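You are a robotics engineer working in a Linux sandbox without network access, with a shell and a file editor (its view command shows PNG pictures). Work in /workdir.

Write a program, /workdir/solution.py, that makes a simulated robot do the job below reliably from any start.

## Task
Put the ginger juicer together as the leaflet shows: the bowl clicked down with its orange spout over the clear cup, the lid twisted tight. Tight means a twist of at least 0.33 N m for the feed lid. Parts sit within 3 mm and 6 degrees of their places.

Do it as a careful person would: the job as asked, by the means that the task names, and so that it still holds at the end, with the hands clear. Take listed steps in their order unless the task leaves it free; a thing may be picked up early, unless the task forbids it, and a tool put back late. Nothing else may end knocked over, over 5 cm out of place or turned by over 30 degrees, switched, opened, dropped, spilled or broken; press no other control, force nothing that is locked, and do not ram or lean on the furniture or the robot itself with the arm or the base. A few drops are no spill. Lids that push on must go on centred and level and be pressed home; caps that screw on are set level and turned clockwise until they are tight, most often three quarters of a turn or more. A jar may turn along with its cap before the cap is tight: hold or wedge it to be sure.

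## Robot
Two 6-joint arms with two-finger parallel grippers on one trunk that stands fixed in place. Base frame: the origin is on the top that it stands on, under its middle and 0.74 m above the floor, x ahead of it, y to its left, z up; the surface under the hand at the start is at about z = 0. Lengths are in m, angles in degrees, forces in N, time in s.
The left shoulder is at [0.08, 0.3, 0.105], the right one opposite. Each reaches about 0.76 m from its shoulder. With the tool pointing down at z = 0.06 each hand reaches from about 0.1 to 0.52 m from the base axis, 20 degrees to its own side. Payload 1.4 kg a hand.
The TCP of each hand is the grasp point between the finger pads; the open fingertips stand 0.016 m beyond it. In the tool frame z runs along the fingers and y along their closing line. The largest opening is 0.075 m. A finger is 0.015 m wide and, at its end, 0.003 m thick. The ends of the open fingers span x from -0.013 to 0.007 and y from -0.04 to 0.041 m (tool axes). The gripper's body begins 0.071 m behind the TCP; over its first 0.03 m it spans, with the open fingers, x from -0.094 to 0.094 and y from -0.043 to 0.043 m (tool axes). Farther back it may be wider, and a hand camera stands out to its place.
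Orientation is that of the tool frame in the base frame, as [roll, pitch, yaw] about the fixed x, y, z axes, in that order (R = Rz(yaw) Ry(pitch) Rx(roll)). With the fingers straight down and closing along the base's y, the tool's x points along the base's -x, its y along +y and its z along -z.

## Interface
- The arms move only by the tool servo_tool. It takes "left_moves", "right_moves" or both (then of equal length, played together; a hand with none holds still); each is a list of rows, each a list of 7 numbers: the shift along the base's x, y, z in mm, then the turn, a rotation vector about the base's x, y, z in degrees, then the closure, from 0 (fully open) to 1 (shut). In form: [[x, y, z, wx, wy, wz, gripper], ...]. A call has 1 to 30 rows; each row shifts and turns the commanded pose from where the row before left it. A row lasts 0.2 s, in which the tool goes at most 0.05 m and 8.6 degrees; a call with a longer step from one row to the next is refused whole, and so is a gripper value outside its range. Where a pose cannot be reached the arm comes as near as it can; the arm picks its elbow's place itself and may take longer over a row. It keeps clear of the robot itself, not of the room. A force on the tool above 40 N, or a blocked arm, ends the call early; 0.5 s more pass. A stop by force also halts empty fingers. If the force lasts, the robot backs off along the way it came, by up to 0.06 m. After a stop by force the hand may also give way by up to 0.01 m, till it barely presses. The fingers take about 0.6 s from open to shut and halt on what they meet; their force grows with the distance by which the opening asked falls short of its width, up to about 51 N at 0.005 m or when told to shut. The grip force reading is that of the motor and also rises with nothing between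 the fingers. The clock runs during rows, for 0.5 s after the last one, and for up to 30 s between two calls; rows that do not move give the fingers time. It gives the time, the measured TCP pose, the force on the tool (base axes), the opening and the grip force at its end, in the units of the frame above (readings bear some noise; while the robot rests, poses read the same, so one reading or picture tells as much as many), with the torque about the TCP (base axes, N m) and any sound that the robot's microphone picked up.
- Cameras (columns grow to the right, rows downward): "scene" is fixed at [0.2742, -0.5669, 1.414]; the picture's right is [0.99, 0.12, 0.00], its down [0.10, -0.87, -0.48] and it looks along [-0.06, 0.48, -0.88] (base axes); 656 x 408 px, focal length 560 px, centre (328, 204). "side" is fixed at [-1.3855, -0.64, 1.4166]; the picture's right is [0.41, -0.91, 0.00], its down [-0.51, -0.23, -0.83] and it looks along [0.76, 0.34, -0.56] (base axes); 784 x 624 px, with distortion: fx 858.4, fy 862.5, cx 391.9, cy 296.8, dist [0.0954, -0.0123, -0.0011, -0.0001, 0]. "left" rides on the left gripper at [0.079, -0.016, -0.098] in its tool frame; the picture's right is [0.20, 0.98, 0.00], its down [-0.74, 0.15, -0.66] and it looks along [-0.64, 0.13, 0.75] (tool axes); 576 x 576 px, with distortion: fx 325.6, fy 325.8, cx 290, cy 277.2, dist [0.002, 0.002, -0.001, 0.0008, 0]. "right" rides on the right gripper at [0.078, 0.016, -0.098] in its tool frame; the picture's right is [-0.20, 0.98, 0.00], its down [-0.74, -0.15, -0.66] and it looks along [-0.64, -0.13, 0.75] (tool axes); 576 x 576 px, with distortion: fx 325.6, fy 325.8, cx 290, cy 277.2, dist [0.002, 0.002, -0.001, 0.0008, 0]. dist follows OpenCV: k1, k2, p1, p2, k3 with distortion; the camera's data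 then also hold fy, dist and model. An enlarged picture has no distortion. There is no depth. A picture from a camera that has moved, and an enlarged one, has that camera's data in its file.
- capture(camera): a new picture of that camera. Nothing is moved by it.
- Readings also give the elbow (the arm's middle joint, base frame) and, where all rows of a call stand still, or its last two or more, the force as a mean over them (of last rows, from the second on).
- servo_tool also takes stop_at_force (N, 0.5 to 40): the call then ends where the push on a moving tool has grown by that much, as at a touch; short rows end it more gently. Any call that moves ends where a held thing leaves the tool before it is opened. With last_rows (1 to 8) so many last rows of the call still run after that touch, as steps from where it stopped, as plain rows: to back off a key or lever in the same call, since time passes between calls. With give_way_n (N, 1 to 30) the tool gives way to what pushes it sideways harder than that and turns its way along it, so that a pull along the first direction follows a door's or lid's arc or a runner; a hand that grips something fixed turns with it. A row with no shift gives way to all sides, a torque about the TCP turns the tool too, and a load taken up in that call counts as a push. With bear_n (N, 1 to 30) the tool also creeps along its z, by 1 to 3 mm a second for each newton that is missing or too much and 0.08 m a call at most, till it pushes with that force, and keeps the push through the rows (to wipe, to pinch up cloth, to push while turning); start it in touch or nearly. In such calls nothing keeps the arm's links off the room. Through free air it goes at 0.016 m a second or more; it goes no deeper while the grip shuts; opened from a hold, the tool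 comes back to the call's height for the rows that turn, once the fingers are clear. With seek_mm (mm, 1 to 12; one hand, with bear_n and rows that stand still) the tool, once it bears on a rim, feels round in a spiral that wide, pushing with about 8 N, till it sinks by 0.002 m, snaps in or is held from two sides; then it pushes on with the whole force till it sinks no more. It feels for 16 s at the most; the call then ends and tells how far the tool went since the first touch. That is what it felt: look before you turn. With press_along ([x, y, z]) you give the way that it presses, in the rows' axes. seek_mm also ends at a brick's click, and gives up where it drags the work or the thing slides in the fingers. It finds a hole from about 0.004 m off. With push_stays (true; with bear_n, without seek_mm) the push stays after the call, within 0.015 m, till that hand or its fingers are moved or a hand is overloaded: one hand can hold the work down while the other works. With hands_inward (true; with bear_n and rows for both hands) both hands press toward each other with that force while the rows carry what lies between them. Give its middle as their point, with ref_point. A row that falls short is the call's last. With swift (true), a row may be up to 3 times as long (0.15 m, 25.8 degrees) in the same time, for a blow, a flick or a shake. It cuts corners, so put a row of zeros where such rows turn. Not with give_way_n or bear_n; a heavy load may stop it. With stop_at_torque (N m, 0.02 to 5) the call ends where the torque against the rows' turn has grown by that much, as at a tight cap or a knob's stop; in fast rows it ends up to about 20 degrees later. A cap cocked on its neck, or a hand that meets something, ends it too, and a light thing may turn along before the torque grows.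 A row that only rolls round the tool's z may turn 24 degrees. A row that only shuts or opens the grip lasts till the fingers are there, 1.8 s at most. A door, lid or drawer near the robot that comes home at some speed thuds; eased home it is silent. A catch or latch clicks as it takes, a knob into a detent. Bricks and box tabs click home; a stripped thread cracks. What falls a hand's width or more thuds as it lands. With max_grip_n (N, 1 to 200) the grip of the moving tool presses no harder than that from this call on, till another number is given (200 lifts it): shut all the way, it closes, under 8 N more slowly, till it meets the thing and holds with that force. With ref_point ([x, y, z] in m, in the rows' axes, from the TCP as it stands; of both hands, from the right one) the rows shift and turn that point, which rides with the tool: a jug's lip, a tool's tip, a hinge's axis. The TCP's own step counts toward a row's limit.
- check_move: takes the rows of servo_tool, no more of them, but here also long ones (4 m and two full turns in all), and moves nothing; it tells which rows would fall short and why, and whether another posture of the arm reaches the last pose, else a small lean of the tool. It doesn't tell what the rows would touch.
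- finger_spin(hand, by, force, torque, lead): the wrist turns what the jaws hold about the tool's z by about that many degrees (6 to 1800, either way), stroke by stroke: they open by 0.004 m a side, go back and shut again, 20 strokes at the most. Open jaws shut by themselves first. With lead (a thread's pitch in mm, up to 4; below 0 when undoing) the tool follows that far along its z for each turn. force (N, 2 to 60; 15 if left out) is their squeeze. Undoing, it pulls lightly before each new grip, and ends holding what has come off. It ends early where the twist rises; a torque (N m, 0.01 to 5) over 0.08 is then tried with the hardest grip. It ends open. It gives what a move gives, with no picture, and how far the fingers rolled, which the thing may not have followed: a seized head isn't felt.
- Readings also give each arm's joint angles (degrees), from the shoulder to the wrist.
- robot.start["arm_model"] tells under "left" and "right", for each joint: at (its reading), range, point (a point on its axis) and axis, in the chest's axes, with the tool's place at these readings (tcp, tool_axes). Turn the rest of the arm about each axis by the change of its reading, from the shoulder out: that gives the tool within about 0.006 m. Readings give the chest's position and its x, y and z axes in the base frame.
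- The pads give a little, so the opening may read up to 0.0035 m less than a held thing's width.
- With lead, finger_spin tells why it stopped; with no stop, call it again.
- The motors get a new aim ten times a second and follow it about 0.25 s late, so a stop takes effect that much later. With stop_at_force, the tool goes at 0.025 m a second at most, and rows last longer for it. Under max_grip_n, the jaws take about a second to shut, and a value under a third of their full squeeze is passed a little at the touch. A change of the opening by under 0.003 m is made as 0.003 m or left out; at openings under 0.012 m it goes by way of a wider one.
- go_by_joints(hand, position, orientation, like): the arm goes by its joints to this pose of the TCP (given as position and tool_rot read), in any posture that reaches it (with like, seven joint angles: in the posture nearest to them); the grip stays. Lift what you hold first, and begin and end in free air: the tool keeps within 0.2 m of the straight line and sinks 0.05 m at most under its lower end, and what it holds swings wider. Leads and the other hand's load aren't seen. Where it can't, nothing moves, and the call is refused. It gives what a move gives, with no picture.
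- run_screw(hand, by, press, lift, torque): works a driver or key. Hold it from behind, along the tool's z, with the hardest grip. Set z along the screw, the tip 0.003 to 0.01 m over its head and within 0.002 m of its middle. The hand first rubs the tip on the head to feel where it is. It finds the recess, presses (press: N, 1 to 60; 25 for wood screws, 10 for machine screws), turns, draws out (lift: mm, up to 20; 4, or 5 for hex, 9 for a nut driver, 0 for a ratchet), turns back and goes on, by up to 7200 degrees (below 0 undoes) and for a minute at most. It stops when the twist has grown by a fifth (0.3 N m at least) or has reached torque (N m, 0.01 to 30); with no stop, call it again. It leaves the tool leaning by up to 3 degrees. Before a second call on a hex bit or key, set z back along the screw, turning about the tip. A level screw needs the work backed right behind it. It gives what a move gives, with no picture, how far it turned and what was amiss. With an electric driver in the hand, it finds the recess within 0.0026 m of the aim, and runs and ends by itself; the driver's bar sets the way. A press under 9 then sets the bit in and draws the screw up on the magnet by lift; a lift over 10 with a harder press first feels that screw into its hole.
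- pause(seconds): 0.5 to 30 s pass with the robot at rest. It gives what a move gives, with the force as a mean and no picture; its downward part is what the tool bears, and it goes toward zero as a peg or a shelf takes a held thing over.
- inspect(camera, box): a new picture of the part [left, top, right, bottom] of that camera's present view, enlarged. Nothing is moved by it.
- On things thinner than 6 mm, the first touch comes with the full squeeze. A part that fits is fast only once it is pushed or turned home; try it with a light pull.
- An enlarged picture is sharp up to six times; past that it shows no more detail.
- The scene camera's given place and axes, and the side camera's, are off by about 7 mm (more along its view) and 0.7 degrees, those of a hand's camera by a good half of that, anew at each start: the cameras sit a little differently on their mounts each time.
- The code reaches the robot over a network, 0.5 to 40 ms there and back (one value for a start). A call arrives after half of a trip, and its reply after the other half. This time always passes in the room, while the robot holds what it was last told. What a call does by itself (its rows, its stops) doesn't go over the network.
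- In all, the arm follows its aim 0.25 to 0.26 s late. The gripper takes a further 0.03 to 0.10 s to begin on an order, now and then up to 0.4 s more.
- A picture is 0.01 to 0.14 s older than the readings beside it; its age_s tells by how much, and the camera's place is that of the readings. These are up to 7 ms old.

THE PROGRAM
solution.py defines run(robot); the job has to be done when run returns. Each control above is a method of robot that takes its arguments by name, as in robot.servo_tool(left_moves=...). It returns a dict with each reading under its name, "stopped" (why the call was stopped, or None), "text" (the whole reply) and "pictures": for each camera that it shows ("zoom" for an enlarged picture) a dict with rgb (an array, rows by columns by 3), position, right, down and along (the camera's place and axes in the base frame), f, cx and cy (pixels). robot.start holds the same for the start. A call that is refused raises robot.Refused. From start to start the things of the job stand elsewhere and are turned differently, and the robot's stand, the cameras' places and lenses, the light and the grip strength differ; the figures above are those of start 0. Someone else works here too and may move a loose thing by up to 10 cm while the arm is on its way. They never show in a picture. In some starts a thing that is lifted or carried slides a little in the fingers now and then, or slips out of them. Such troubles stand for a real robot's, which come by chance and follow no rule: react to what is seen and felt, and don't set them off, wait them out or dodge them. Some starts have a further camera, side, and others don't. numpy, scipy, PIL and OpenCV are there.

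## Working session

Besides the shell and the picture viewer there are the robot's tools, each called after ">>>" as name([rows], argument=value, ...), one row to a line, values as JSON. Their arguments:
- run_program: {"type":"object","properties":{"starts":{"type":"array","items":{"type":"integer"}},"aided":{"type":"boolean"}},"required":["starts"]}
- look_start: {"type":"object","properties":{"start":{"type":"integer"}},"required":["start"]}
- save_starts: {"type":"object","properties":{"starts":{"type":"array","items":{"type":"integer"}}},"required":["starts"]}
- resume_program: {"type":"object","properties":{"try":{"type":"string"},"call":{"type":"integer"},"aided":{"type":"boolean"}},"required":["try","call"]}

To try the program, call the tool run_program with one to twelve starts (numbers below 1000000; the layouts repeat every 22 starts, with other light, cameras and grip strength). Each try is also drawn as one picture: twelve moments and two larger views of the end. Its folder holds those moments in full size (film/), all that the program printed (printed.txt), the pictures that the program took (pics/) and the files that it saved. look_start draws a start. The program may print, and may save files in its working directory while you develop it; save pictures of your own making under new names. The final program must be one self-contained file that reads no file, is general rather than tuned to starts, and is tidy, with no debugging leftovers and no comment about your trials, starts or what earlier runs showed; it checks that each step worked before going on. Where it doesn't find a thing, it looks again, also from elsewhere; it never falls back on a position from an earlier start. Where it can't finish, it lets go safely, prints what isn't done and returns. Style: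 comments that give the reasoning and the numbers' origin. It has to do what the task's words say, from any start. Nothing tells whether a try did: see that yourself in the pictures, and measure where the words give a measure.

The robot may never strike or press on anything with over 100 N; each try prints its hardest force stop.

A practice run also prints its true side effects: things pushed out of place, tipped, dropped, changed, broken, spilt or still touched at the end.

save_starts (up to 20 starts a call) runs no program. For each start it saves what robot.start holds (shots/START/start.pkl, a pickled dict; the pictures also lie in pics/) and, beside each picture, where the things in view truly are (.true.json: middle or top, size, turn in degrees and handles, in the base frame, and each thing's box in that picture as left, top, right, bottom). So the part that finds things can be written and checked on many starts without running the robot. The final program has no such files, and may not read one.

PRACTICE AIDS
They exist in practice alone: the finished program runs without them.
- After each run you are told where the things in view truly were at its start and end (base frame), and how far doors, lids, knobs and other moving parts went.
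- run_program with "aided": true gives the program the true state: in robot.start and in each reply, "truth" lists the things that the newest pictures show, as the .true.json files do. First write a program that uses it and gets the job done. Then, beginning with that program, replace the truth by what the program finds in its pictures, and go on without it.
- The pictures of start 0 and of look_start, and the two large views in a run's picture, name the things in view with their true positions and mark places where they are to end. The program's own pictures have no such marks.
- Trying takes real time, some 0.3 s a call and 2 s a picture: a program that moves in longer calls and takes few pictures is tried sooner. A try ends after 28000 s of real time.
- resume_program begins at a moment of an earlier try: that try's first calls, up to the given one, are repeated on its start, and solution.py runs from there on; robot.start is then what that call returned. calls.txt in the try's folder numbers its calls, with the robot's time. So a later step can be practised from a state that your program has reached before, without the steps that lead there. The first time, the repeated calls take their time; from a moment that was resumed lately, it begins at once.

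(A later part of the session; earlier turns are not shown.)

```bash
cd /workdir/src; cat p1_geometry.py p2_shapes.py
```

```text
"""Puts the ginger juicer together, in the order of its leaflet.

The arms' readings are off by degrees, and the parts fit with a play of 1 to 2 mm. So everything
is measured with the two hand cameras, by laying the parts' known outlines over the edges in the
pictures. The base serves as the gauge from which each arm's errors are learnt. While one hand
sets a part in, the other hand's camera watches from the side.

Lengths are in metres and angles in radians; tables of shapes are written in millimetres.
A frame is a 4 x 4 matrix. Most functions also take arrays of frames or postures.
"""
from copy import copy
from dataclasses import dataclass

import cv2
import numpy as np
from scipy.optimize import least_squares
from scipy.spatial.transform import Rotation

MM, DEG = 1e-3, np.pi / 180
UP = np.array([0.0, 0.0, 1.0])


class Trouble(Exception):
    """A step did not work; the message says what was seen or felt."""


class NoWay(Trouble):
    """A move was not begun, since no way for it was found."""


# ---------------------------------------------------------------------------------------------
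# Frames
# ---------------------------------------------------------------------------------------------

def spin(axis, angle):
    """The rotation about x, y or z (axis 0, 1 or 2)."""
    angle = np.asarray(angle, float)
    i, j = (axis + 1) % 3, (axis + 2) % 3
    R = np.zeros(angle.shape + (3, 3))
    R[..., axis, axis] = 1
    R[..., i, i] = R[..., j, j] = np.cos(angle)
    R[..., j, i], R[..., i, j] = np.sin(angle), -np.sin(angle)
    return R


def frame(R=np.eye(3), p=(0, 0, 0)):
    p = np.asarray(p, float)
    T = np.zeros(np.broadcast_shapes(R.shape[:-2], p.shape[:-1]) + (4, 4))
    T[..., :3, :3], T[..., :3, 3], T[..., 3, 3] = R, p, 1
    return T


def inverse(T):
    R = np.swapaxes(T[..., :3, :3], -1, -2)
    return frame(R, -(R @ T[..., :3, 3:])[..., 0])


def carry(T, points):
    """Points given in frame T, in the frame that T is given in."""
    return points @ np.swapaxes(T[..., :3, :3], -1, -2) + T[..., None, :3, 3]


def twist(v):
    """The frame of a shift v[:3] and a rotation vector v[3:]."""
    return frame(Rotation.from_rotvec(v[..., 3:]).as_matrix(), v[..., :3])


def untwist(T):
    return np.concatenate([T[..., :3, 3], Rotation.from_matrix(T[..., :3, :3]).as_rotvec()], -1)


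def raised(T, height):
    return frame(p=np.multiply.outer(height, UP)) @ T


def turned(T, angle):
    """T turned about its own z."""
    return T @ frame(spin(2, angle))


def heading(T):
    return np.arctan2(T[..., 1, 0], T[..., 0, 0])


def lean(T):
    return np.arccos(np.clip(T[..., 2, 2], -1, 1))


def standing(T):
    """T set upright on the table."""
    return frame(spin(2, heading(T)), T[..., :3, 3] * [1, 1, 0])


def wrap(angle):
    return (angle + np.pi) % (2 * np.pi) - np.pi


def length(v):
    return np.linalg.norm(v, axis=-1)


def unit(v):
    return v / np.maximum(length(v), 1e-12)[..., None]


def grid(*axes):
    """All combinations of the given values, one to a row."""
    return np.stack(np.meshgrid(*axes, indexing="ij"), -1).reshape(-1, len(axes)).astype(float)


def spread(shift, turn):
    """Six standard deviations from those of the shifts (mm) and of the turns (degrees)."""
    return np.r_[np.broadcast_to(shift, 3) * MM, np.broadcast_to(turn, 3) * DEG] + 1e-7


# ---------------------------------------------------------------------------------------------
# The arm's build. Lengths and ranges are those of robot.start["arm_model"]; side is 1 for the
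# left arm and -1 for its mirror image. A posture q holds the six joints that move.
# ---------------------------------------------------------------------------------------------

SHOULDER_OFFSET, UPPER_ARM, FOREARM, WRIST = 0.02, 0.264, np.array([0.245, 0, 0.060]), 0.074
TCP_FROM_WRIST = np.array([0.044, 0.0, 0.1663])
# The elbow (third) and the wrist's yaw (fifth) are kept from where the arm is singular.
JOINT_RANGE = np.array([[-148, -70, 22, -88, 20, -118], [173, 118, 175, 88, 160, 118]]) * DEG


def foot(side):
    return np.array([0.06, 0.3 * side, 0.105])


def link_frames(side, q):
    """The frames of the upper arm, the forearm, the wrist and the tool."""
    q = np.moveaxis(q, -1, 0)
    upper = frame(spin(2, -side * q[0]), foot(side)) @ frame(spin(1, q[1]), (SHOULDER_OFFSET, 0, 0))
    fore = upper @ frame(spin(1, q[2] - np.pi / 2), (0, 0, UPPER_ARM))
    wrist = fore @ frame(spin(1, q[3]), FOREARM)
    roll = spin(2, side * (q[4] - np.pi / 2)) @ spin(0, -side * q[5]) @ spin(1, np.pi / 2)
    return upper, fore, wrist, wrist @ frame(roll, (WRIST, 0, 0)) @ frame(p=TCP_FROM_WRIST)


def posture_for(side, T):
    """The posture that puts the tool at T; NaN where it is out of reach."""
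    R = T[..., :3, :3]
    x, y, z = np.moveaxis(T[..., :3, 3] - R @ TCP_FROM_WRIST - foot(side), -1, 0)
    azimuth = np.arctan2(y, x)
    # What is left of the rotation is pitch (joints 2 to 4), yaw (joint 5) and roll (joint 6).
    M = spin(2, -azimuth) @ R @ spin(1, -np.pi / 2)
    pitch = wrap(np.arctan2(-M[..., 2, 0], M[..., 0, 0]) - np.pi / 2) + np.pi / 2
    yaw = np.arcsin(np.clip(M[..., 1, 0], -1, 1))
    roll = np.arctan2(-M[..., 1, 2], M[..., 1, 1])
    out, up = np.hypot(x, y) - SHOULDER_OFFSET - WRIST * np.cos(pitch), z + WRIST * np.sin(pitch)
    a, b, c = UPPER_ARM, length(FOREARM), np.hypot(out, up)
    with np.errstate(invalid="ignore"):
        shoulder = np.arctan2(out, up) - np.arccos((a * a + c * c - b * b) / (2 * a * c))
        elbow = np.pi - np.arccos((a * a + b * b - c * c) / (2 * a * b))
    elbow = elbow + np.arctan2(FOREARM[2], FOREARM[0])
    return np.stack([-side * azimuth, shoulder, elbow, pitch - shoulder - elbow + np.pi / 2,
                     np.pi / 2 + side * yaw, -side * roll], -1)


def joint_room(q):
    """How far the posture is from the nearest end of a joint's range, or from folding over the foot."""
    slope = q[..., 1] + q[..., 2] - np.pi / 2
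    out = (SHOULDER_OFFSET + UPPER_ARM * np.sin(q[..., 1]) + FOREARM[0] * np.cos(slope)
           + FOREARM[2] * np.sin(slope) + WRIST * np.cos(slope + q[..., 3]))
    # With the wrist within 0.08 m of the first joint's axis, that joint is nearly singular.
    room = np.minimum(np.minimum(q - JOINT_RANGE[0], JOINT_RANGE[1] - q).min(-1), (out - 0.08) / UPPER_ARM)
    return np.nan_to_num(room, nan=-np.pi)


def tool_axes(azimuth, tilt):
    """Fingers down, swung by tilt toward the azimuth; they close level, the camera is on the low side."""
    return spin(2, azimuth) @ spin(1, np.pi - tilt)


def camera_mount(side):
    """The hand camera's frame (right, down, along) in the tool frame, as the robot gives it."""
    along = unit(np.array([-0.643, 0.133 * side, 0.754]))
    down = unit(np.cross(along, [0.2026 * side, 0.979, 0]))
    return frame(np.c_[np.cross(down, along), down, along], (0.0785, -0.0164 * side, -0.0976))


# Cross sections of a finger, measured in pictures: z, least x, most x, thickness (tool frame).
FINGER = np.array([(15, -6, 8, 2.5), (-12.5, -26, 8, 6.4), (-34, -46, 8, 15.5),
                   (-48, -93, 8, 21.5), (-71, -93, 5, 25)]) * MM
FULL_WIDTH = 0.075


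def finger_corners(width, levels=FINGER[:, 0]):
    """The corners of both fingers' cross sections at these z: (finger, level, corner, xyz)."""
    back, front, thick = (np.interp(-levels, -FINGER[:, 0], FINGER[:, k]) for k in (1, 2, 3))
    one = np.array([[x, width / 2 + y, levels] for x in (back, front) for y in (0 * thick, thick)])
    one = one.transpose(2, 0, 1)
    return np.array([one, one * [1, -1, 1]])


def ball_chain(start, end, radius, count):
    return np.c_[np.linspace(start, end, count), np.full(count, radius)] * MM


def hand_balls(side, width):
    """Balls (x, y, z, radius) that stand for the gripper and its camera, in the tool frame."""
    corners = finger_corners(width, np.array([15, 8, 0, -12, -24, -36, -48, -66]) * MM)
    points = np.vstack([corners.reshape(-1, 3), (corners[:, 4:, 1] + corners[:, 4:, 3]).reshape(-1, 3) / 2])
    body = np.c_[grid([-80, -44, -8], [-34, 0, 34], [-76]), np.full(9, 17)] * MM
    camera = ball_chain((30, -8 * side, -95), (84, -17 * side, -103), 0, 3)
    camera[:, 3] = np.array([12, 12, 27]) * MM
    return np.vstack([np.c_[points, np.zeros(len(points))], body, camera,
                      ball_chain((-44, 0, -110), (-44, 0, -170), 36, 3)])


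# Balls for the upper arm, the forearm and the wrist, in their frames.
LINK_BALLS = (ball_chain((0, 0, 0), (0, 0, 264), 45, 6),
              ball_chain((45, 0, 55), (245, 0, 60), 42, 5),
              ball_chain((37, 0, 0), (74, 0, 0), 42, 2))


# ---------------------------------------------------------------------------------------------
# The things' shapes, measured in enlarged pictures from many sides
# ---------------------------------------------------------------------------------------------

# A tint weighs red, green and blue so that a body comes out higher than what lies behind it.
DARK, PALE, RUDDY, CLEAR = (-1, -1, -1), (1, 0, 0), (1, -1, 0), (0, 0, 0)


class Lathed:
    """A body of revolution about the z of frame `at`.

    profile: corners (radius, z), counter-clockwise, so that the outside is met going up.
    quiet:   corners that make no edge in a picture.
    rough:   sides whose silhouette is not the profile's.
    gap:     half the width of a cut right through the body along x.
    """

    def __init__(self, profile, tint, at=np.eye(4), quiet=(), rough=(), gap=0):
        self.profile = np.array(profile, float) * MM
        self.tint, self.at, self.quiet, self.rough, self.gap = tint, at, quiet, rough, gap * MM
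        self.sides = np.roll(self.profile, -1, 0) - self.profile
        self.normals = unit(self.sides[:, ::-1] * [1, -1])

    def edges(self, eye, step):
        """Points on the rims and flanks seen from eye: place, tangent, normal, whether on the silhouette."""
        eye = carry(inverse(self.at), eye[None])[0]
        eye_radius, eye_angle = max(length(eye[:2]), 1e-6), np.arctan2(eye[1], eye[0])
        rows = [np.zeros((0, 9))]  # radius, z, angle; tangent (out, up, around); normal (out, up); silhouette
        for i, (corner, side, normal) in enumerate(zip(self.profile, self.sides, self.normals)):
            if corner[0] > 0 and i not in self.quiet:
                count = max(8, int(2 * np.pi * corner[0] / step))
                rim = np.tile(np.r_[corner, 0, 0, 0, 1, unit(normal + self.normals[i - 1]), 0], (count, 1))
                rim[:, 2] = (np.arange(count) + 0.37 * i) * 2 * np.pi / count
                to_eye = np.c_[eye_radius * np.cos(rim[:, 2] - eye_angle), np.full(count, eye[2])] - corner
                rim[:, 8] = (to_eye @ normal > 0) != (to_eye @ self.normals[i - 1] > 0)
                rows.append(rim)
            if normal[0] > 0.2 and i not in self.rough:
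                # The silhouette lies where the line of sight is square to the normal.
                cos = (normal @ corner - normal[1] * eye[2]) / (normal[0] * eye_radius)
                count = round(length(side) / step)
                for sign in (-1, 1) if abs(cos) < 0.98 and count else ():
                    line = np.tile(np.r_[corner, eye_angle + sign * np.arccos(cos), unit(side), 0, normal, 1],
                                   (count, 1))
                    line[:, :2] += np.outer((np.arange(count) + 0.5) / count, side)
                    rows.append(line)
        rows = np.vstack(rows)
        rows = rows[abs(rows[:, 0] * np.sin(rows[:, 2])) >= self.gap]
        r, z, angle, out, up, around, n_out, n_up, silhouette = rows.T
        c, s, R = np.cos(angle), np.sin(angle), self.at[:3, :3].T
        return (carry(self.at, np.c_[r * c, r * s, z]),
                np.c_[out * c - around * s, out * s + around * c, up] @ R,
                np.c_[n_out * c, n_out * s, n_up] @ R, silhouette > 0)

    def hides(self, points, eye):
        """Whether the line from each point to the eye crosses one of the profile's cones."""
        if self.tint == CLEAR:
            return np.zeros(len(points), bool)
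        local = carry(inverse(self.at), np.vstack([points, eye]))
        (x, y, z), (dx, dy, dz) = local[:-1].T[..., None], (local[-1] - local[:-1]).T[..., None]
        (r0, z0), (dr, rise) = self.profile.T, self.sides.T
        rise = np.where(rise == 0, 2e-5, rise)  # a flat ring is taken as a very flat cone
        e, f = r0 + dr / rise * (z - z0), dr / rise * dz
        a, b, c = dx * dx + dy * dy - f * f, x * dx + y * dy - e * f, x * x + y * y - e * e
        with np.errstate(invalid="ignore", divide="ignore"):
            t = (-b + np.multiply.outer([-1, 1], np.sqrt(b * b - a * c))) / a
        u = (z + t * dz - z0) / rise
        return ((t > 0) & (t < 1) & (u >= 0) & (u <= 1)).any((0, 2))


class Slab:
    """A flat thing with a clockwise outline in the xy plane of frame `at`; it hides nothing."""

    def __init__(self, outline, thickness, tint, at=np.eye(4)):
        self.corners, self.thickness = np.array(outline, float) * MM, thickness * MM
        self.tint, self.at = tint, at

    def edges(self, eye, step):
        eye = carry(inverse(self.at), eye[None])[0]
        rows = []
        for start, end in zip(self.corners, np.roll(self.corners, -1, 0)):
            along = unit(end - start)
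            normal = np.array([-along[1], along[0]])
            # The silhouette is the lower edge on the near side and the upper edge on the far side.
            z, up = (0.3 * MM, -1) if (eye[:2] - start) @ normal > 0 else (self.thickness - 0.4 * MM, 1)
            count = max(1, round(length(end - start) / step))
            rows += [[*(start + u * (end - start)), z, *along, 0, *normal, up]
                     for u in (np.arange(count) + 0.5) / count]
        rows, R = np.array(rows), self.at[:3, :3].T
        return carry(self.at, rows[:, :3]), rows[:, 3:6] @ R, unit(rows[:, 6:]) @ R, np.ones(len(rows), bool)

    def hides(self, points, eye):
        return np.zeros(len(points), bool)


def tube(inner, outer, low, high, tint, **options):
    return Lathed([(outer, low), (outer, high), (inner, high), (inner, low)], tint, **options)


def spout(sign, tint):
    return Lathed([(0, 58), (7.3, 58), (7.3, 100), (0, 100)], tint, quiet=(1, 2),
                  at=frame(spin(1, sign * np.pi / 2), (0, 0, 10 * MM)))


RING_OFFSET = 108 * MM  # from the base's axis to each cup's ring; the orange one lies toward +x
CUP = [(0, 0), (25.8, 0), (28.5, 80), (25.8, 80), (23.5, 2), (0, 2)]
PLATE_QUARTER = np.array([(48, 76), (56, 74.5), (125, 50), (135, 45), (142, 37), (146, 24)])
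PLATE_HALF = np.vstack([PLATE_QUARTER, PLATE_QUARTER[::-1] * [1, -1]])
MOTOR = Lathed([(0, 12), (68.2, 12), (64.8, 115), (0, 115)], PALE, quiet=(2,))
BOWL = [tube(55, 58, 5, 66, CLEAR, quiet=(0, 3)),
        Lathed([(9.5, 0), (58, 0), (58, 5), (34.5, 5), (34.5, 11), (31.5, 11), (31.5, 5), (9.5, 5)],
               DARK, quiet=(0, 3, 6))]
SPOUTS = [spout(1, RUDDY), spout(-1, DARK)]
LEAFLET_WIDTH, LEAFLET_SLOPE, LEAFLET_LEAN = 424, 302, 28.3 * DEG

# Every shape stands on z = 0 about its own z axis. The bowl's orange spout points along +x.
SHAPES = {
    "motor": [MOTOR, tube(59.5, 64.7, 115, 127.5, DARK)],
    "base": [MOTOR, tube(59.5, 64.7, 115, 127.5, DARK, gap=14),
             Slab(np.vstack([PLATE_HALF, -PLATE_HALF]), 12, DARK),
             tube(28, 31.5, 12, 16, CLEAR, quiet=(0, 3), at=frame(p=(RING_OFFSET, 0, 0))),
             tube(28, 31.5, 12, 16, CLEAR, quiet=(0, 3), at=frame(p=(-RING_OFFSET, 0, 0)))],
    "juice cup": [Lathed(CUP, CLEAR)],
    "pulp cup": [Lathed(CUP, DARK, quiet=(4,))],
    "round of the bowl": BOWL,
    "spouts": SPOUTS,
    "bowl": BOWL + SPOUTS,
    "cage": [tube(48.9, 53.8, 0, 8, RUDDY), tube(48.9, 53.8, 60, 70, RUDDY)],
    "strainer": [Lathed([(9, 0), (30, 0), (30, 10), (45.5, 62), (47, 62), (47, 80), (43, 80), (43, 62),
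                         (27, 10), (27, 3), (9, 3)], DARK, quiet=(0, 3, 9))],
    "auger": [Lathed([(0, 0), (23, 0), (30.4, 54), (26, 61), (9, 63), (9, 82), (0, 82)], RUDDY, rough=(1,))],
    "lid": [Lathed([(59.5, 0), (62.5, 0), (62.5, 36.5), (24.2, 46.5), (24.2, 100), (21.2, 100),
                    (21.2, 43), (59.5, 33)], PALE, quiet=(0, 7))],
    "pusher": [Lathed([(0, 0), (19, 0), (19, 55), (24, 55), (24, 61), (13, 61), (14.4, 80.4), (12, 83),
                       (0, 83)], DARK, quiet=(2,))],
    # The printed face rises from the leaflet's y axis and leans back toward +x.
    "leaflet": [Slab(grid([0, LEAFLET_SLOPE], [-LEAFLET_WIDTH / 2, LEAFLET_WIDTH / 2])[[0, 1, 3, 2]], 0.7, PALE,
                     at=frame(spin(1, LEAFLET_LEAN - np.pi / 2)))],
}

# For keeping clear, each thing is a set of upright tubes: x, y, inner and outer radius, z from, z to.
BULK = {name: np.array(tubes, float) * MM for name, tubes in {
    "base": [(0, 0, 0, 68, 0, 115), (0, 0, 59, 66, 115, 128), (0, 0, 0, 8, 115, 151),
             (-95, 0, 0, 55, 0, 16), (95, 0, 0, 55, 0, 16)],
    "juice cup": [(0, 0, 25, 28.5, 0, 80)],
    "pulp cup": [(0, 0, 25, 28.5, 0, 80)],
    "bowl": [(0, 0, 55, 58, 0, 66), (0, 0, 0, 58, 0, 11)]
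            + [(x, 0, 0, 10, 0, 18) for x in (-100, -84, -68, 68, 84, 100)],
    "cage": [(0, 0, 49, 54, 0, 70)],
    "strainer": [(0, 0, 43, 47, 62, 80), (0, 0, 0, 45, 0, 55)],
    "auger": [(0, 0, 0, 33, 0, 57), (0, 0, 0, 26, 57, 62), (0, 0, 0, 9, 62, 82)],
    "lid": [(0, 0, 0, 62.5, 0, 40), (0, 0, 0, 45, 40, 46), (0, 0, 0, 24.2, 46, 100)],
    "pusher": [(0, 0, 0, 19, 0, 55), (0, 0, 0, 24, 55, 61), (0, 0, 0, 14.4, 61, 83)],
}.items()}


def height_of(name):
    return BULK[name][:, 5].max()


def part_balls(name):
    """Balls on the outside of a part, in its own frame."""
    points = [np.zeros((1, 3))]
    for x, y, _, radius, low, high in BULK[name]:
        angle, z = grid(np.linspace(0, 2 * np.pi, 3 + int(radius / (6 * MM)), endpoint=False),
                        np.linspace(low, high, 1 + int(np.ceil((high - low) / (40 * MM))))).T
        points.append(np.c_[x + radius * np.cos(angle), y + radius * np.sin(angle), z])
    points = np.vstack(points)
    return np.c_[points, np.zeros(len(points))]


@dataclass
class Part:
    """How a loose part is held and where it belongs; lengths in mm, forces in N."""
    wall: float     # radius of the wall that is pinched; 0 where the fingers span the part
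    tips: float     # height on the part down to which the fingertips reach
    opening: float  # of the fingers as they come and go
    width: float    # of what they hold
    force: float    # of the grip
    weight: float
    seat: tuple     # x and z of its place in the base's frame
    mouth: float    # how far over its place it first has to fit into something


# In the leaflet's order. The cage and the strainer stand only 9 and 10 mm proud of what surrounds
# them, so the fingers may reach no deeper.
PARTS = {
    "juice cup": Part(0, 52, 75, 56, 18, 0, (108, 12), 4),
    "pulp cup": Part(0, 52, 75, 56, 18, 0, (-108, 12), 4),
    "bowl": Part(56.5, 42, 32, 4, 50, 0, (0, 115), 36),
    "cage": Part(51.3, 59.5, 30, 5, 50, 0, (0, 120), 61),
    "strainer": Part(45, 68.5, 30, 5, 50, 0, (0, 120), 31),
    "auger": Part(0, 65, 44, 18, 50, 0, (0, 123), 28),
    "lid": Part(0, 70, 75, 48, 50, 0, (0, 170), 11),
    "pusher": Part(0, 63.5, 56, 28, 40, 0, (0, 215), 55),
}
```

```bash
cd /workdir/src; cat p3_vision.py
```

```text
# ---------------------------------------------------------------------------------------------
# Seeing: outlines laid over edges. Edges, unlike colours, stand glare and colour casts.
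# ---------------------------------------------------------------------------------------------

def sample(image, pixels):
    """The image's values at any array of (column, row), interpolated."""
    flat = pixels.reshape(-1, 2).astype(np.float32)
    # OpenCV wants the points as a picture of limited size.
    padded = np.vstack([flat, np.zeros((1024 - len(flat) % 1024, 2), np.float32)]).reshape(-1, 1024, 2)
    values = cv2.remap(image, padded, None, cv2.INTER_LINEAR, borderMode=cv2.BORDER_REPLICATE)
    return values.reshape(padded.size // 2, -1)[:len(flat)].reshape(pixels.shape[:-1] + image.shape[2:])


def edge_normals(points, tangents):
    """The direction across an edge in the picture; both arguments in the camera's frame."""
    along = unit(tangents[..., :2] * points[..., 2:] - points[..., :2] * tangents[..., 2:])
    return along[..., ::-1] * [1, -1]


class View:
    """A hand camera's picture with the arm and the posture that it was taken in."""

    def __init__(self, picture, arm):
        self.arm, self.q = arm, arm.q.copy()
        self.image = cv2.GaussianBlur(picture["rgb"].astype(np.float32), (0, 0), 0.8)
        self.focal = np.array([picture["f"], picture.get("fy", picture["f"])])
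        self.centre = np.array([picture["cx"], picture["cy"]]) - 0.5  # pixels are counted from their middles
        self.distortion = picture.get("dist", np.zeros(5))
        self.free = np.ones(self.image.shape[:2], np.uint8)
        self.fields = {}

    @property
    def camera(self):
        return self.arm.camera(self.q)

    def project(self, points):
        """Pixels of points given in the camera's frame."""
        x, y = np.moveaxis(points[..., :2] / np.maximum(points[..., 2:], 1 * MM), -1, 0)
        k1, k2, p1, p2 = self.distortion[:4]
        x, y = np.clip(x, -2, 2), np.clip(y, -2, 2)  # the lens model holds only near the picture
        r2 = x * x + y * y
        gain = 1 + r2 * (k1 + k2 * r2) + 2 * (p1 * y + p2 * x)
        return np.stack([x * gain + p2 * r2, y * gain + p1 * r2], -1) * self.focal + self.centre

    def blank_out(self, width, balls):
        """Marks what the camera's own gripper and the given balls cover."""
        to_camera = inverse(self.arm.mount)
        pieces = [finger[k:k + 2].reshape(-1, 3) for finger in finger_corners(width) for k in range(len(FINGER) - 1)]
        pieces.append(grid([-93, 8], [-65, 65], [-58, -110]) * MM)
        for piece in pieces:
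            hull = cv2.convexHull(self.project(carry(to_camera, piece)).astype(np.int32))
            cv2.fillConvexPoly(self.free, hull, 0)
        centres = carry(inverse(self.camera), balls[:, :3])
        for centre, pixel, radius in zip(centres, self.project(centres), balls[:, 3] + 8 * MM):
            if centre[2] > 0.45 * length(centre):
                cv2.circle(self.free, pixel.astype(int).tolist(), int(self.focal[0] * radius / centre[2]), 0, -1)
        rim = 2 * int(self.focal[0] * 0.012) + 1  # 1.5 mm at the fingertips
        self.free = cv2.erode(self.free, np.ones((rim, rim), np.uint8))
        self.free[:4] = self.free[-4:] = self.free[:, :4] = self.free[:, -4:] = 0

    def leaving_out(self, poses):
        """The same picture with these things blanked out, so that their edges mislead no search."""
        view = copy(self)
        view.free = self.free.copy()
        for name in poses.keys() & BULK.keys():
            points = carry(inverse(self.camera) @ poses[name], part_balls(name)[:, :3])
            if (points[:, 2] > 20 * MM).all():
                cv2.fillConvexPoly(view.free, cv2.convexHull(self.project(points).astype(np.int32)), 0)
        return view

    def shows(self, pixels):
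        column, row = np.moveaxis(np.clip(pixels, 0, np.array(self.free.shape[::-1]) - 1).astype(int), -1, 0)
        return self.free[row, column] > 0

    def colours(self, points):
        """The colours at those of the points that the picture shows, over its mean colour (against a cast)."""
        pixels = self.project(carry(inverse(self.camera), points))
        return sample(self.image, pixels[self.shows(pixels)]) / self.image.mean((0, 1))

    def agreement(self, points, tangents, blur):
        """From -1 to 1: how well edges within `blur` pixels run along the given ones."""
        level = max(0, round(2 * np.log2(blur)))
        if level not in self.fields:
            gx, gy = (cv2.Sobel(self.image, cv2.CV_32F, k, 1 - k, scale=1 / 8) for k in (1, 0))
            xx, xy, yy = (gx * gx).sum(2), (gx * gy).sum(2), (gy * gy).sum(2)
            # The doubled angle makes light-dark and dark-light alike. Slopes over 3 grey levels a
            # pixel, which is above the grain, all count the same, so that clear parts show too.
            field = np.dstack([xx - yy, 2 * xy]) / (xx + yy + 3.0 ** 2)[..., None]
            self.fields[level] = cv2.GaussianBlur(field, (0, 0), 2 ** (level / 2))
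        pixels = self.project(points)
        (nx, ny), field = np.moveaxis(edge_normals(points, tangents), -1, 0), sample(self.fields[level], pixels)
        return field[..., 0] * (nx * nx - ny * ny) + field[..., 1] * 2 * nx * ny, self.shows(pixels)

    def nearest_edges(self, pixels, normals, tints, scale):
        """For each pixel the way to the best edge along its outward normal, and a weight from 0 to 1."""
        steps = np.arange(-np.ceil(2.5 * scale) - 2, np.ceil(2.5 * scale) + 2.5)
        beside = np.array([-1.5, 0, 1.5])[:, None] * (normals[:, ::-1] * [-1, 1])[:, None, None]
        strip = sample(self.image, pixels[:, None, None] + steps[:, None, None] * normals[:, None, None] + beside)
        change = (strip[:, 2:].mean(2) - strip[:, :-2].mean(2)) / 2
        slope = length(change)
        before, here, after = slope[:, :-2], slope[:, 1:-1], slope[:, 2:]
        sideways = length(strip[:, 2:-2, 2] - strip[:, 2:-2, 0]) / 3
        peak = (here > before) & (here >= after) & (sideways < here / 2)
        offset = steps[2:-2] + peak * (before - after) / np.minimum(2 * (before - 2 * here + after), -1e-6)
        # A solid body's silhouette is a strong edge at which its tint drops; this tells apart the
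        # many close edges of rims. Other edges only have to stand above the grain.
        needed = np.where(tints.any(1), 7.0, 3.0)[:, None]
        weight = peak * here ** 2 / (here ** 2 + needed ** 2) * np.exp(-(offset / scale) ** 2 / 2)
        weight[(change[:, 1:-1] * tints[:, None]).sum(2) > 0] *= 0.1
        return (offset * weight ** 2).sum(1) / ((weight ** 2).sum(1) + 1e-9), weight.max(1)


def outline(name, poses, camera, step):
    """Those edges of a thing that nothing in poses hides, in its own frame.

    Gives points, tangents (turned so that edge_normals points out of the body), tints and worth.
    A crease within a solid body may show or not, as the light falls, and so is worth less.
    """
    eye = camera[:3, 3]
    local_eye = carry(inverse(poses[name]), eye[None])[0]
    edges = [body.edges(local_eye, step) for body in SHAPES[name]]
    points, tangents, normals, silhouette = map(np.concatenate, zip(*edges))
    tints = np.repeat([body.tint for body in SHAPES[name]], [len(edge[0]) for edge in edges], axis=0)
    worth = np.where(silhouette | ~tints.any(1), 1.0, 0.3)
    tangents[(np.cross(tangents, points - local_eye) * normals).sum(1) < 0] *= -1
    off_surface = carry(poses[name], points + 0.4 * MM * normals)
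    seen = (off_surface - eye) @ camera[:3, 2] > 30 * MM
    for other, pose in poses.items():
        local = carry(inverse(pose), np.vstack([off_surface, eye]))
        for body in SHAPES[other]:
            seen[seen] = ~body.hides(local[:-1][seen], local[-1])
    return points[seen], tangents[seen], (tints * silhouette[:, None])[seen], worth[seen]


def scan(views, name, poses, moves, blur):
    """Scores the thing's pose in poses after each of the moves (frames, in its own axes).

    blur (m) is how far an edge may be off and still count. The score is the mean agreement of
    the edges in view, pulled toward 0 where less than one whole outline is seen.
    """
    total, seen = np.zeros(len(moves)), np.zeros(len(moves))
    for view in views:
        camera = view.camera
        points, tangents, _, worth = outline(name, poses, camera, 10 * MM)
        to_camera = inverse(camera) @ poses[name]
        middle = carry(to_camera, np.array([[0, 0, 40 * MM]]))[0]
        if len(points) == 0 or middle[2] < 0.3 * length(middle):
            continue
        T = to_camera @ moves
        value, shown = view.agreement(carry(T, points), tangents @ np.swapaxes(T[:, :3, :3], 1, 2),
                                      blur * view.focal[0] / middle[2])
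        total += (value * shown) @ worth / worth.sum()
        seen += shown @ worth / worth.sum()
    return total / (seen + 0.3)


@dataclass
class Fit:
    poses: dict        # of all things, the fitted ones updated
    support: dict      # for each thing, the share of its edges in view that the pictures bear out
    seen: dict         # for each thing, how many whole outlines the pictures show
    information: dict  # for each fitted thing, the inverse covariance of its twist


def fit(views, poses, loose, anchors=(), reach=4 * MM, camera_spread=spread(1.0, 0.2)):
    """Moves the things in loose (name: standard deviations in its axes) onto the pictures' edges.

    The anchors stay put and only tell the cameras' own small errors; those of the arm model are
    about 1 mm and 0.2 degrees. Each round matches edges and takes a Gauss-Newton step, while the
    matching distance shrinks from reach to about a pixel.
    """
    stations = list({(view.arm.name, *view.q): view.camera for view in views}.items())
    slot = {key: 6 * k for k, key in enumerate([*loose, *dict(stations)])}
    prior = np.concatenate([*loose.values()] + [camera_spread] * len(stations)) ** -2.0
    state, now = np.zeros(len(prior)), dict(poses)
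    for distance in np.r_[np.geomspace(reach, 0.4 * MM, 8), 0.4 * MM]:
        H, g = np.diag(prior), -prior * state
        hits, counts, seen = ({name: 0.0 for name in [*loose, *anchors]} for _ in range(3))
        for view in views:
            k = slot[(view.arm.name, *view.q)]
            camera = view.camera @ twist(state[k:k + 6])
            for name in hits:
                T = inverse(camera) @ now[name]
                edges = outline(name, now, camera, max(2.5 * MM, 4 * length(T[:3, 3]) / view.focal[0]))
                shown = view.shows(view.project(carry(T, edges[0])))
                if shown.sum() < 8:
                    continue
                own, tangents, tints, worth = (column[shown] for column in edges)
                points = carry(T, own)
                pixels, normals = view.project(points), edge_normals(points, tangents @ T[:3, :3].T)
                per_metre = view.focal[0] / np.median(points[:, 2])
                offset, weight = view.nearest_edges(pixels, normals, tints, np.hypot(0.6, distance * per_metre))
                weight *= worth
                hits[name], counts[name] = hits[name] + weight.sum(), counts[name] + worth.sum()
                seen[name] += shown.mean()
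                # How the edge moves across itself when its point moves, in pixels a metre.
                pull = np.c_[normals, -(normals * points[:, :2]).sum(1) / points[:, 2]] * view.focal[0] / points[:, 2:]
                J = np.zeros((len(points), len(state)))
                J[:, k:k + 6] = -np.c_[pull, np.cross(points, pull)]
                if name in loose:
                    pull = pull @ T[:3, :3]
                    J[:, slot[name]:slot[name] + 6] = np.c_[pull, np.cross(own, pull)]
                # Neighbouring points err together: by about half a pixel and 0.3 mm, six at a time.
                weight = weight / (6 * (0.5 ** 2 + (0.3 * MM * per_metre) ** 2))
                H += J.T @ (J * weight[:, None])
                g += J.T @ (weight * offset)
        state += np.linalg.solve(H, g)
        now.update({name: poses[name] @ twist(state[slot[name]:slot[name] + 6]) for name in loose})
    covariance = np.linalg.inv(H)
    return Fit(now, {name: hits[name] / max(counts[name], 1) for name in hits}, seen,
               {name: np.linalg.inv(covariance[slot[name]:, slot[name]:][:6, :6]) for name in loose})


# The fingers' edges as the hand camera sees them: x, distance out from the pad, z (tool frame).
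FINGER_OUTLINE = np.array([(-36, 0.6, -21.5), (-6, -0.7, 13), (8, -0.7, 15.5), (7.7, 1.9, 13.5),
                           (8, 6.4, -12.5), (7.8, 21.5, -48), (4.7, 24.7, -54)]) * MM


def find_mount(views, width):
    """Where the camera truly sits on its gripper, told by the fingers in its own pictures."""
    sides = np.diff(FINGER_OUTLINE, axis=0)
    points = np.vstack([FINGER_OUTLINE[:-1] + u * sides for u in np.arange(0.05, 1, 0.1)]) + [0, width / 2, 0]
    tangents = np.tile(sides, (10, 1))
    points, tangents = np.vstack([points, points * [1, -1, 1]]), np.vstack([tangents, tangents * [1, -1, 1]])
    mount = camera_mount(views[0].arm.side)
    for step, across, along in ((1.5 * MM, 6, 13), (0.4 * MM, 3, 5)):
        mounts = mount @ frame(p=step * grid(*(np.arange(-n, n + 1) for n in (across, across, along))))
        score = sum(view.agreement(carry(inverse(mounts), points), tangents @ mount[:3, :3], 1.5)[0].mean(1)
                    for view in views)
        mount = mounts[score.argmax()]
    return mount
```

```bash
cd /workdir/src; cat p4_arm.py
```

```text
# ---------------------------------------------------------------------------------------------
# An arm: where it truly is, and how to make its soft joints go somewhere
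# ---------------------------------------------------------------------------------------------

# Each joint is a spring from its reading to its command. The rates (N m/rad) come from pressing
# on the table; SLACK is how far friction lets a joint trail its command.
STIFFNESS = np.array([80, 80, 80, 10, 10, 10])
SLACK = np.array([0.33, 0.70, 0.80, 0.85, 0.62, 0.52]) * DEG
# The arm model's unknowns and their usual sizes: six joint zeros, the gripper's seat, the foot's seat.
ERROR_SIZES = np.r_[np.array([1.5, 1.5, 1.5, 3, 3, 3]) * DEG, spread(4, 0.5), spread(8, 1.0)]


class Arm:
    def __init__(self, robot, name):
        self.robot, self.name, self.side = robot, name, 1 if name == "left" else -1
        self.errors = np.zeros(len(ERROR_SIZES))
        self.mount = camera_mount(self.side)
        self.read(robot.start)
        self.window = View(robot.start["pictures"][name], self)  # tells what the fingers leave of the camera's view
        self.window.blank_out(FULL_WIDTH, np.zeros((0, 4)))
        self.command = self.q.copy()
        self.closure, self.grip_force = 0.0, 200
        self.held, self.grip = None, None  # the name of the part in the hand, its frame in the tool's
        self.lead = np.array([-SLACK, SLACK])  # command less reading while a joint runs down or up

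    def read(self, reply):
        # The tool's pose is given with finer figures than the joints are.
        R = Rotation.from_euler("xyz", reply[self.name + "_tool_rot"], degrees=True).as_matrix()
        self.q = posture_for(self.side, frame(R, reply[self.name + "_position"]))
        self.width = reply[self.name + "_width"]

    def seats(self):
        at_foot = frame(p=foot(self.side))
        return at_foot @ twist(self.errors[12:]) @ inverse(at_foot), twist(self.errors[6:12])

    def links(self, q):
        under, beyond = self.seats()
        *arm, tool = (under @ T for T in link_frames(self.side, q + self.errors[:6]))
        return *arm, tool @ beyond

    def tool(self, q=None):
        return self.links(self.q if q is None else q)[-1]

    def camera(self, q=None):
        return self.tool(q) @ self.mount

    def load(self):
        """The frame of the held part."""
        return self.tool() @ self.grip

    def posture(self, tool):
        """The readings at which the tool truly is at this frame."""
        under, beyond = self.seats()
        return posture_for(self.side, inverse(under) @ tool @ inverse(beyond)) - self.errors[:6]

    def balls(self, q, hand):
        """The centres and radii of the links' balls, then of the given ones of the hand."""
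        groups = (*LINK_BALLS, hand)
        centres = np.concatenate([carry(T, balls[:, :3]) for T, balls in zip(self.links(q), groups)], -2)
        return centres, np.concatenate([balls[:, 3] for balls in groups])

    def hand(self, width=None, held=None, grip=None):
        """The balls of the gripper and of what it holds: as they are, unless told otherwise."""
        if width is None:
            width, held, grip = self.width, self.held, self.grip
        balls = hand_balls(self.side, width)
        if held:
            load = part_balls(held)
            balls = np.vstack([balls, np.c_[carry(grip, load[:, :3]), load[:, 3]]])
        return balls

    def bend(self, q, force, point):
        """How far the commands must lie beyond q for the hand to push with force at point (tool frame)."""
        moved = carry(self.tool(q[..., None, :] + 1e-4 * np.eye(7, 6)), point[None])[..., 0, :]
        return (moved[..., :6, :] - moved[..., 6:, :]) @ force / 1e-4 / STIFFNESS

    def play(self, commands, rest=0, pace=1.0, **options):
        """Runs through commanded postures, then stands for `rest` rows of 0.2 s."""
        path = [self.command]
        for goal in commands:
            probe = link_frames(self.side, np.linspace(path[-1], goal, 11))[-1]
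            rate = 10 * untwist(inverse(probe[:-1]) @ probe[1:])
            # 30 mm and 6 degrees a row are two thirds of what is allowed.
            count = max(length(rate[:, :3]).max() / (30 * MM), length(rate[:, 3:]).max() / (6 * DEG)) / pace
            path += list(np.linspace(path[-1], goal, int(count) + 2)[1:])
        path = np.array(path + [path[-1]] * rest)
        T = link_frames(self.side, path)[-1]
        turns = Rotation.from_matrix(T[1:, :3, :3] @ np.swapaxes(T[:-1, :3, :3], 1, 2)).as_rotvec()
        rows = np.c_[np.diff(T[:, :3, 3], axis=0) / MM, turns / DEG, np.full(len(turns), self.closure)]
        for first in range(0, len(rows), 30):
            reply = self.robot.servo_tool(**{self.name + "_moves": rows[first:first + 30].tolist()},
                                          max_grip_n=self.grip_force, **options)
            self.read(reply)
            self.command = path[min(first + 30, len(rows))]
            if reply["stopped"] or "out of reach" in reply["text"]:
                self.take_stock(reply)
                raise Trouble(f"the {self.name} arm was stopped: {reply['stopped'] or 'out of reach'}")
        return reply

    def take_stock(self, reply):
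        """Rows count from the commanded pose, which no reading tells; this sets it to the present one."""
        self.command = self.q.copy()
        try:
            self.read(self.robot.go_by_joints(hand=self.name, position=reply[self.name + "_position"],
                                              orientation=reply[self.name + "_tool_rot"],
                                              like=reply[self.name + "_joint angles"]))
        except self.robot.Refused:
            pass  # after a stop the command lies near the present pose anyway

    def glide(self, postures, push=0.0, learn=True, rest=4):
        """Follows postures closely by commanding each joint ahead by its friction and its load.

        push (N) is a further downward force at the held part's axis, or at the fingertips.
        """
        path = np.vstack([self.q, postures])
        steps = np.diff(path, axis=0)
        # A joint with next to nothing to do is left stuck in the middle of its slack.
        way = np.sign(steps) * (abs(path[-1] - path[0]) + abs(steps) > 0.12 * DEG)
        lead = np.where(way == 0, self.lead.mean(0), np.where(way > 0, self.lead[1], self.lead[0]))
        point = self.grip[:3, 3] if self.held else np.array([0, 0, FINGER[0, 0]])
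        weight = PARTS[self.held].weight if self.held else 0.0
        lead = lead + self.bend(path[1:], (weight - push) * UP, point)
        # The first row only takes up the slack, so that all joints set off together.
        self.play(np.vstack([path[0] + lead[0], path[1:] + lead]), rest)
        if learn:
            # A joint stops 0.2 degrees to either side by chance, so only part of a miss is learnt.
            miss = np.clip(path[-1] - self.q, -0.7 * DEG, 0.7 * DEG) * (abs(path[-1] - path[0]) > 0.4 * DEG)
            self.lead += miss * np.where([way[-1] < 0, way[-1] > 0], 0.35, 0.15)

    def line(self, goal, step=8 * MM):
        """Postures along the straight way to a tool frame."""
        start = self.tool()
        way = untwist(inverse(start) @ goal)
        count = int(max(length(way[:3]) / step, length(way[3:]) / (3 * DEG))) + 1
        postures = self.posture(start @ twist(np.outer(np.arange(1, count + 1) / count, way)))
        if (joint_room(postures) < -2 * DEG).any():
            raise NoWay(f"the {self.name} arm cannot go straight to {goal[:3, 3].round(3)}")
        return postures

    def carry_to(self, pose, **options):
        self.glide(self.line(pose @ inverse(self.grip)), **options)

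    def open_to(self, width):
        self.closure = float(np.clip(1 - width / FULL_WIDTH, 0, 1))
        self.play([], rest=6)

    def shut(self, force):
        self.closure, self.grip_force = 1.0, force
        self.play([], rest=9)


# ---------------------------------------------------------------------------------------------
# Keeping clear
# ---------------------------------------------------------------------------------------------

# The robot's own stand: each arm's foot, the camera mast, and all behind it, where the mast leans.
STAND = np.array([(60, 300, 0, 48, 0, 130), (60, -300, 0, 48, 0, 130), (0, 0, 0, 52, 0, 90),
                  (-20, 0, 0, 45, 0, 300), (-290, 0, 0, 260, 0, 900)]) * MM
# What stands over 0.6 m from the base is not surveyed; a press of 0.16 m may be among it.
NEIGHBOURS = np.array([(0, 0, 600, 2000, 0, 170)]) * MM
# The loose things are at most 0.10 m tall. Travel stays above that, so that it does not matter
# if someone has moved one; only straight ways up and down go lower.
DECK = 0.10
TRAVEL_MARGIN = 15 * MM
PARKED = np.array([-50, 5, 75, 60, 90, 0]) * DEG  # high and swung outward, clear of the other arm's work


class Room:
    """What one arm has to keep clear of."""

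    def __init__(self, arm, other, poses, floor=0.0):
        self.arm, self.floor, self.leaflet = arm, floor, poses.get("leaflet")
        self.tubes = self.bulk_of(poses)
        self.others = np.zeros((0, 3)), np.zeros(0)
        if other:
            self.add(other, other.q, other.hand())

    @staticmethod
    def bulk_of(poses):
        groups = [(BULK[name], T) for name, T in poses.items() if name in BULK]
        if "base" in poses:
            groups.append((NEIGHBOURS, poses["base"]))
        return np.vstack([STAND] + [np.c_[carry(T, tubes[:, :3] * [1, 1, 0])[:, :2], tubes[:, 2:4], tubes[:, 4:] + T[2, 3]]
                                    for tubes, T in groups])

    def add(self, other, q, hand):
        """Adds the other arm in a posture; its small balls are thinned out and grown to match."""
        centres, radii = other.balls(q, hand)
        _, kept = np.unique(np.c_[np.round(centres / (25 * MM)), radii], axis=0, return_index=True)
        self.others = (np.vstack([self.others[0], centres[kept]]),
                       np.r_[self.others[1], np.maximum(radii[kept], 12 * MM)])

    @staticmethod
    def distance(points, tubes):
        across = np.hypot(points[..., None, 0] - tubes[:, 0], points[..., None, 1] - tubes[:, 1])
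        across = np.maximum(across - tubes[:, 3], np.where(tubes[:, 2] > 0, tubes[:, 2] - across, -1))
        along = np.maximum(points[..., None, 2] - tubes[:, 5], tubes[:, 4] - points[..., None, 2])
        outside = np.hypot(np.maximum(across, 0), np.maximum(along, 0))
        return (outside + np.minimum(np.maximum(across, along), 0)).min(-1)

    def distance_to_leaflet(self, points):
        """The leaflet is a tent. Until it is found, all that is far out and as low counts as one."""
        height = LEAFLET_SLOPE * MM * np.cos(LEAFLET_LEAN)
        if self.leaflet is None:
            return np.maximum(0.48 - points[..., 0], points[..., 2] - height)
        x, y, z = np.moveaxis(carry(inverse(self.leaflet), points), -1, 0)
        beside = np.minimum(abs(y) - LEAFLET_WIDTH * MM / 2, 0.47 - abs(y))  # the next one in the row may follow
        return np.maximum(np.maximum(z * np.sin(LEAFLET_LEAN) - x * np.cos(LEAFLET_LEAN), z - height), beside)

    @staticmethod
    def distance_to_balls(points, centres, radii):
        squares = ((points ** 2).sum(-1)[..., None] + (centres ** 2).sum(-1)[..., None, :]
                   - 2 * points @ np.swapaxes(centres, -1, -2))
        return (np.sqrt(np.maximum(squares, 0)) - radii).min(-1, initial=1.0)

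    def clearance(self, postures, hand):
        """The least gap in each of the postures; negative where it is out of the joints' range."""
        gaps = np.full(len(postures), -1.0)
        valid = np.flatnonzero(joint_room(postures) > -2 * DEG)
        upper = len(LINK_BALLS[0])
        for chunk in np.array_split(valid, len(valid) // 100 + 1):
            centres, radii = self.arm.balls(postures[chunk], hand)
            # The robot's own guard stops an arm up to 35 mm short of the other one.
            gap = np.minimum(self.distance_to_balls(centres, *self.others) - 35 * MM, self.distance_to_leaflet(centres))
            # The upper arm stands on its foot and cannot come down onto anything.
            rest = centres[:, upper:]
            gap[:, upper:] = np.minimum(gap[:, upper:], np.minimum(self.distance(rest, self.tubes), rest[..., 2] - self.floor))
            own = self.distance_to_balls(centres[:, -len(hand):], centres[:, :upper + 1], radii[:upper + 1])
            gap[:, -len(hand):] = np.minimum(gap[:, -len(hand):], own)
            gaps[chunk] = (gap - radii).min(-1)
        return gaps

    def route(self, goal, rng):
        """Waypoints from the arm's posture to goal: two random trees that grow toward each other."""
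        arm, hand = self.arm, self.arm.hand()
        ends = np.array([arm.q, goal])
        margin = min(TRAVEL_MARGIN, self.clearance(ends, hand).min() - 2 * MM)

        def farthest(start, end):
            """The last posture before anything is in the way, and whether that is the end."""
            way = np.linspace(start, end, int(abs(end - start).max() / (1.5 * DEG)) + 2)
            good = self.clearance(way, hand) > margin
            if arm.held:
                good &= lean(arm.tool(way) @ arm.grip) < 25 * DEG
            return (end, True) if good.all() else (way[max(good.argmin() - 3, 0)], False)

        trees = [[[ends[0]]], [[ends[1]]]]  # each node is kept as the whole way from its root
        target = goal
        for count in range(300):
            near = [min(tree, key=lambda way: length(way[-1] - target)) for tree in trees]
            reached = [farthest(way[-1], target) for way in near]
            if all(done for _, done in reached):
                way = near[0] + [target] + near[1][::-1]
                waypoints, at = [], 0
                while at < len(way) - 1:
                    at = next(k for k in range(len(way) - 1, at, -1) if k == at + 1 or farthest(way[at], way[k])[1])
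                    waypoints.append(way[at])
                return np.array(waypoints)
            for tree, way, (q, _) in zip(trees, near, reached):
                tree.append(way + [q])
            target = self.random_posture(ends, hand, min(0.3 + count / 60, 2.0), margin, rng)
        raise NoWay(f"no free way for the {arm.name} arm")

    def random_posture(self, ends, hand, boldness, margin, rng):
        arm = self.arm
        q = ends[0] + rng.random((30, 1)) * (ends[1] - ends[0]) + rng.normal(size=(30, 6)) * 20 * DEG * boldness
        if arm.held:
            part = arm.tool(q) @ arm.grip
            q = arm.posture(frame(spin(2, heading(part)), part[:, :3, 3]) @ inverse(arm.grip))
        q = q[(joint_room(q) > 3 * DEG) & (self.clearance(q, hand) > margin)]
        return q[0] if len(q) else ends[1]
```

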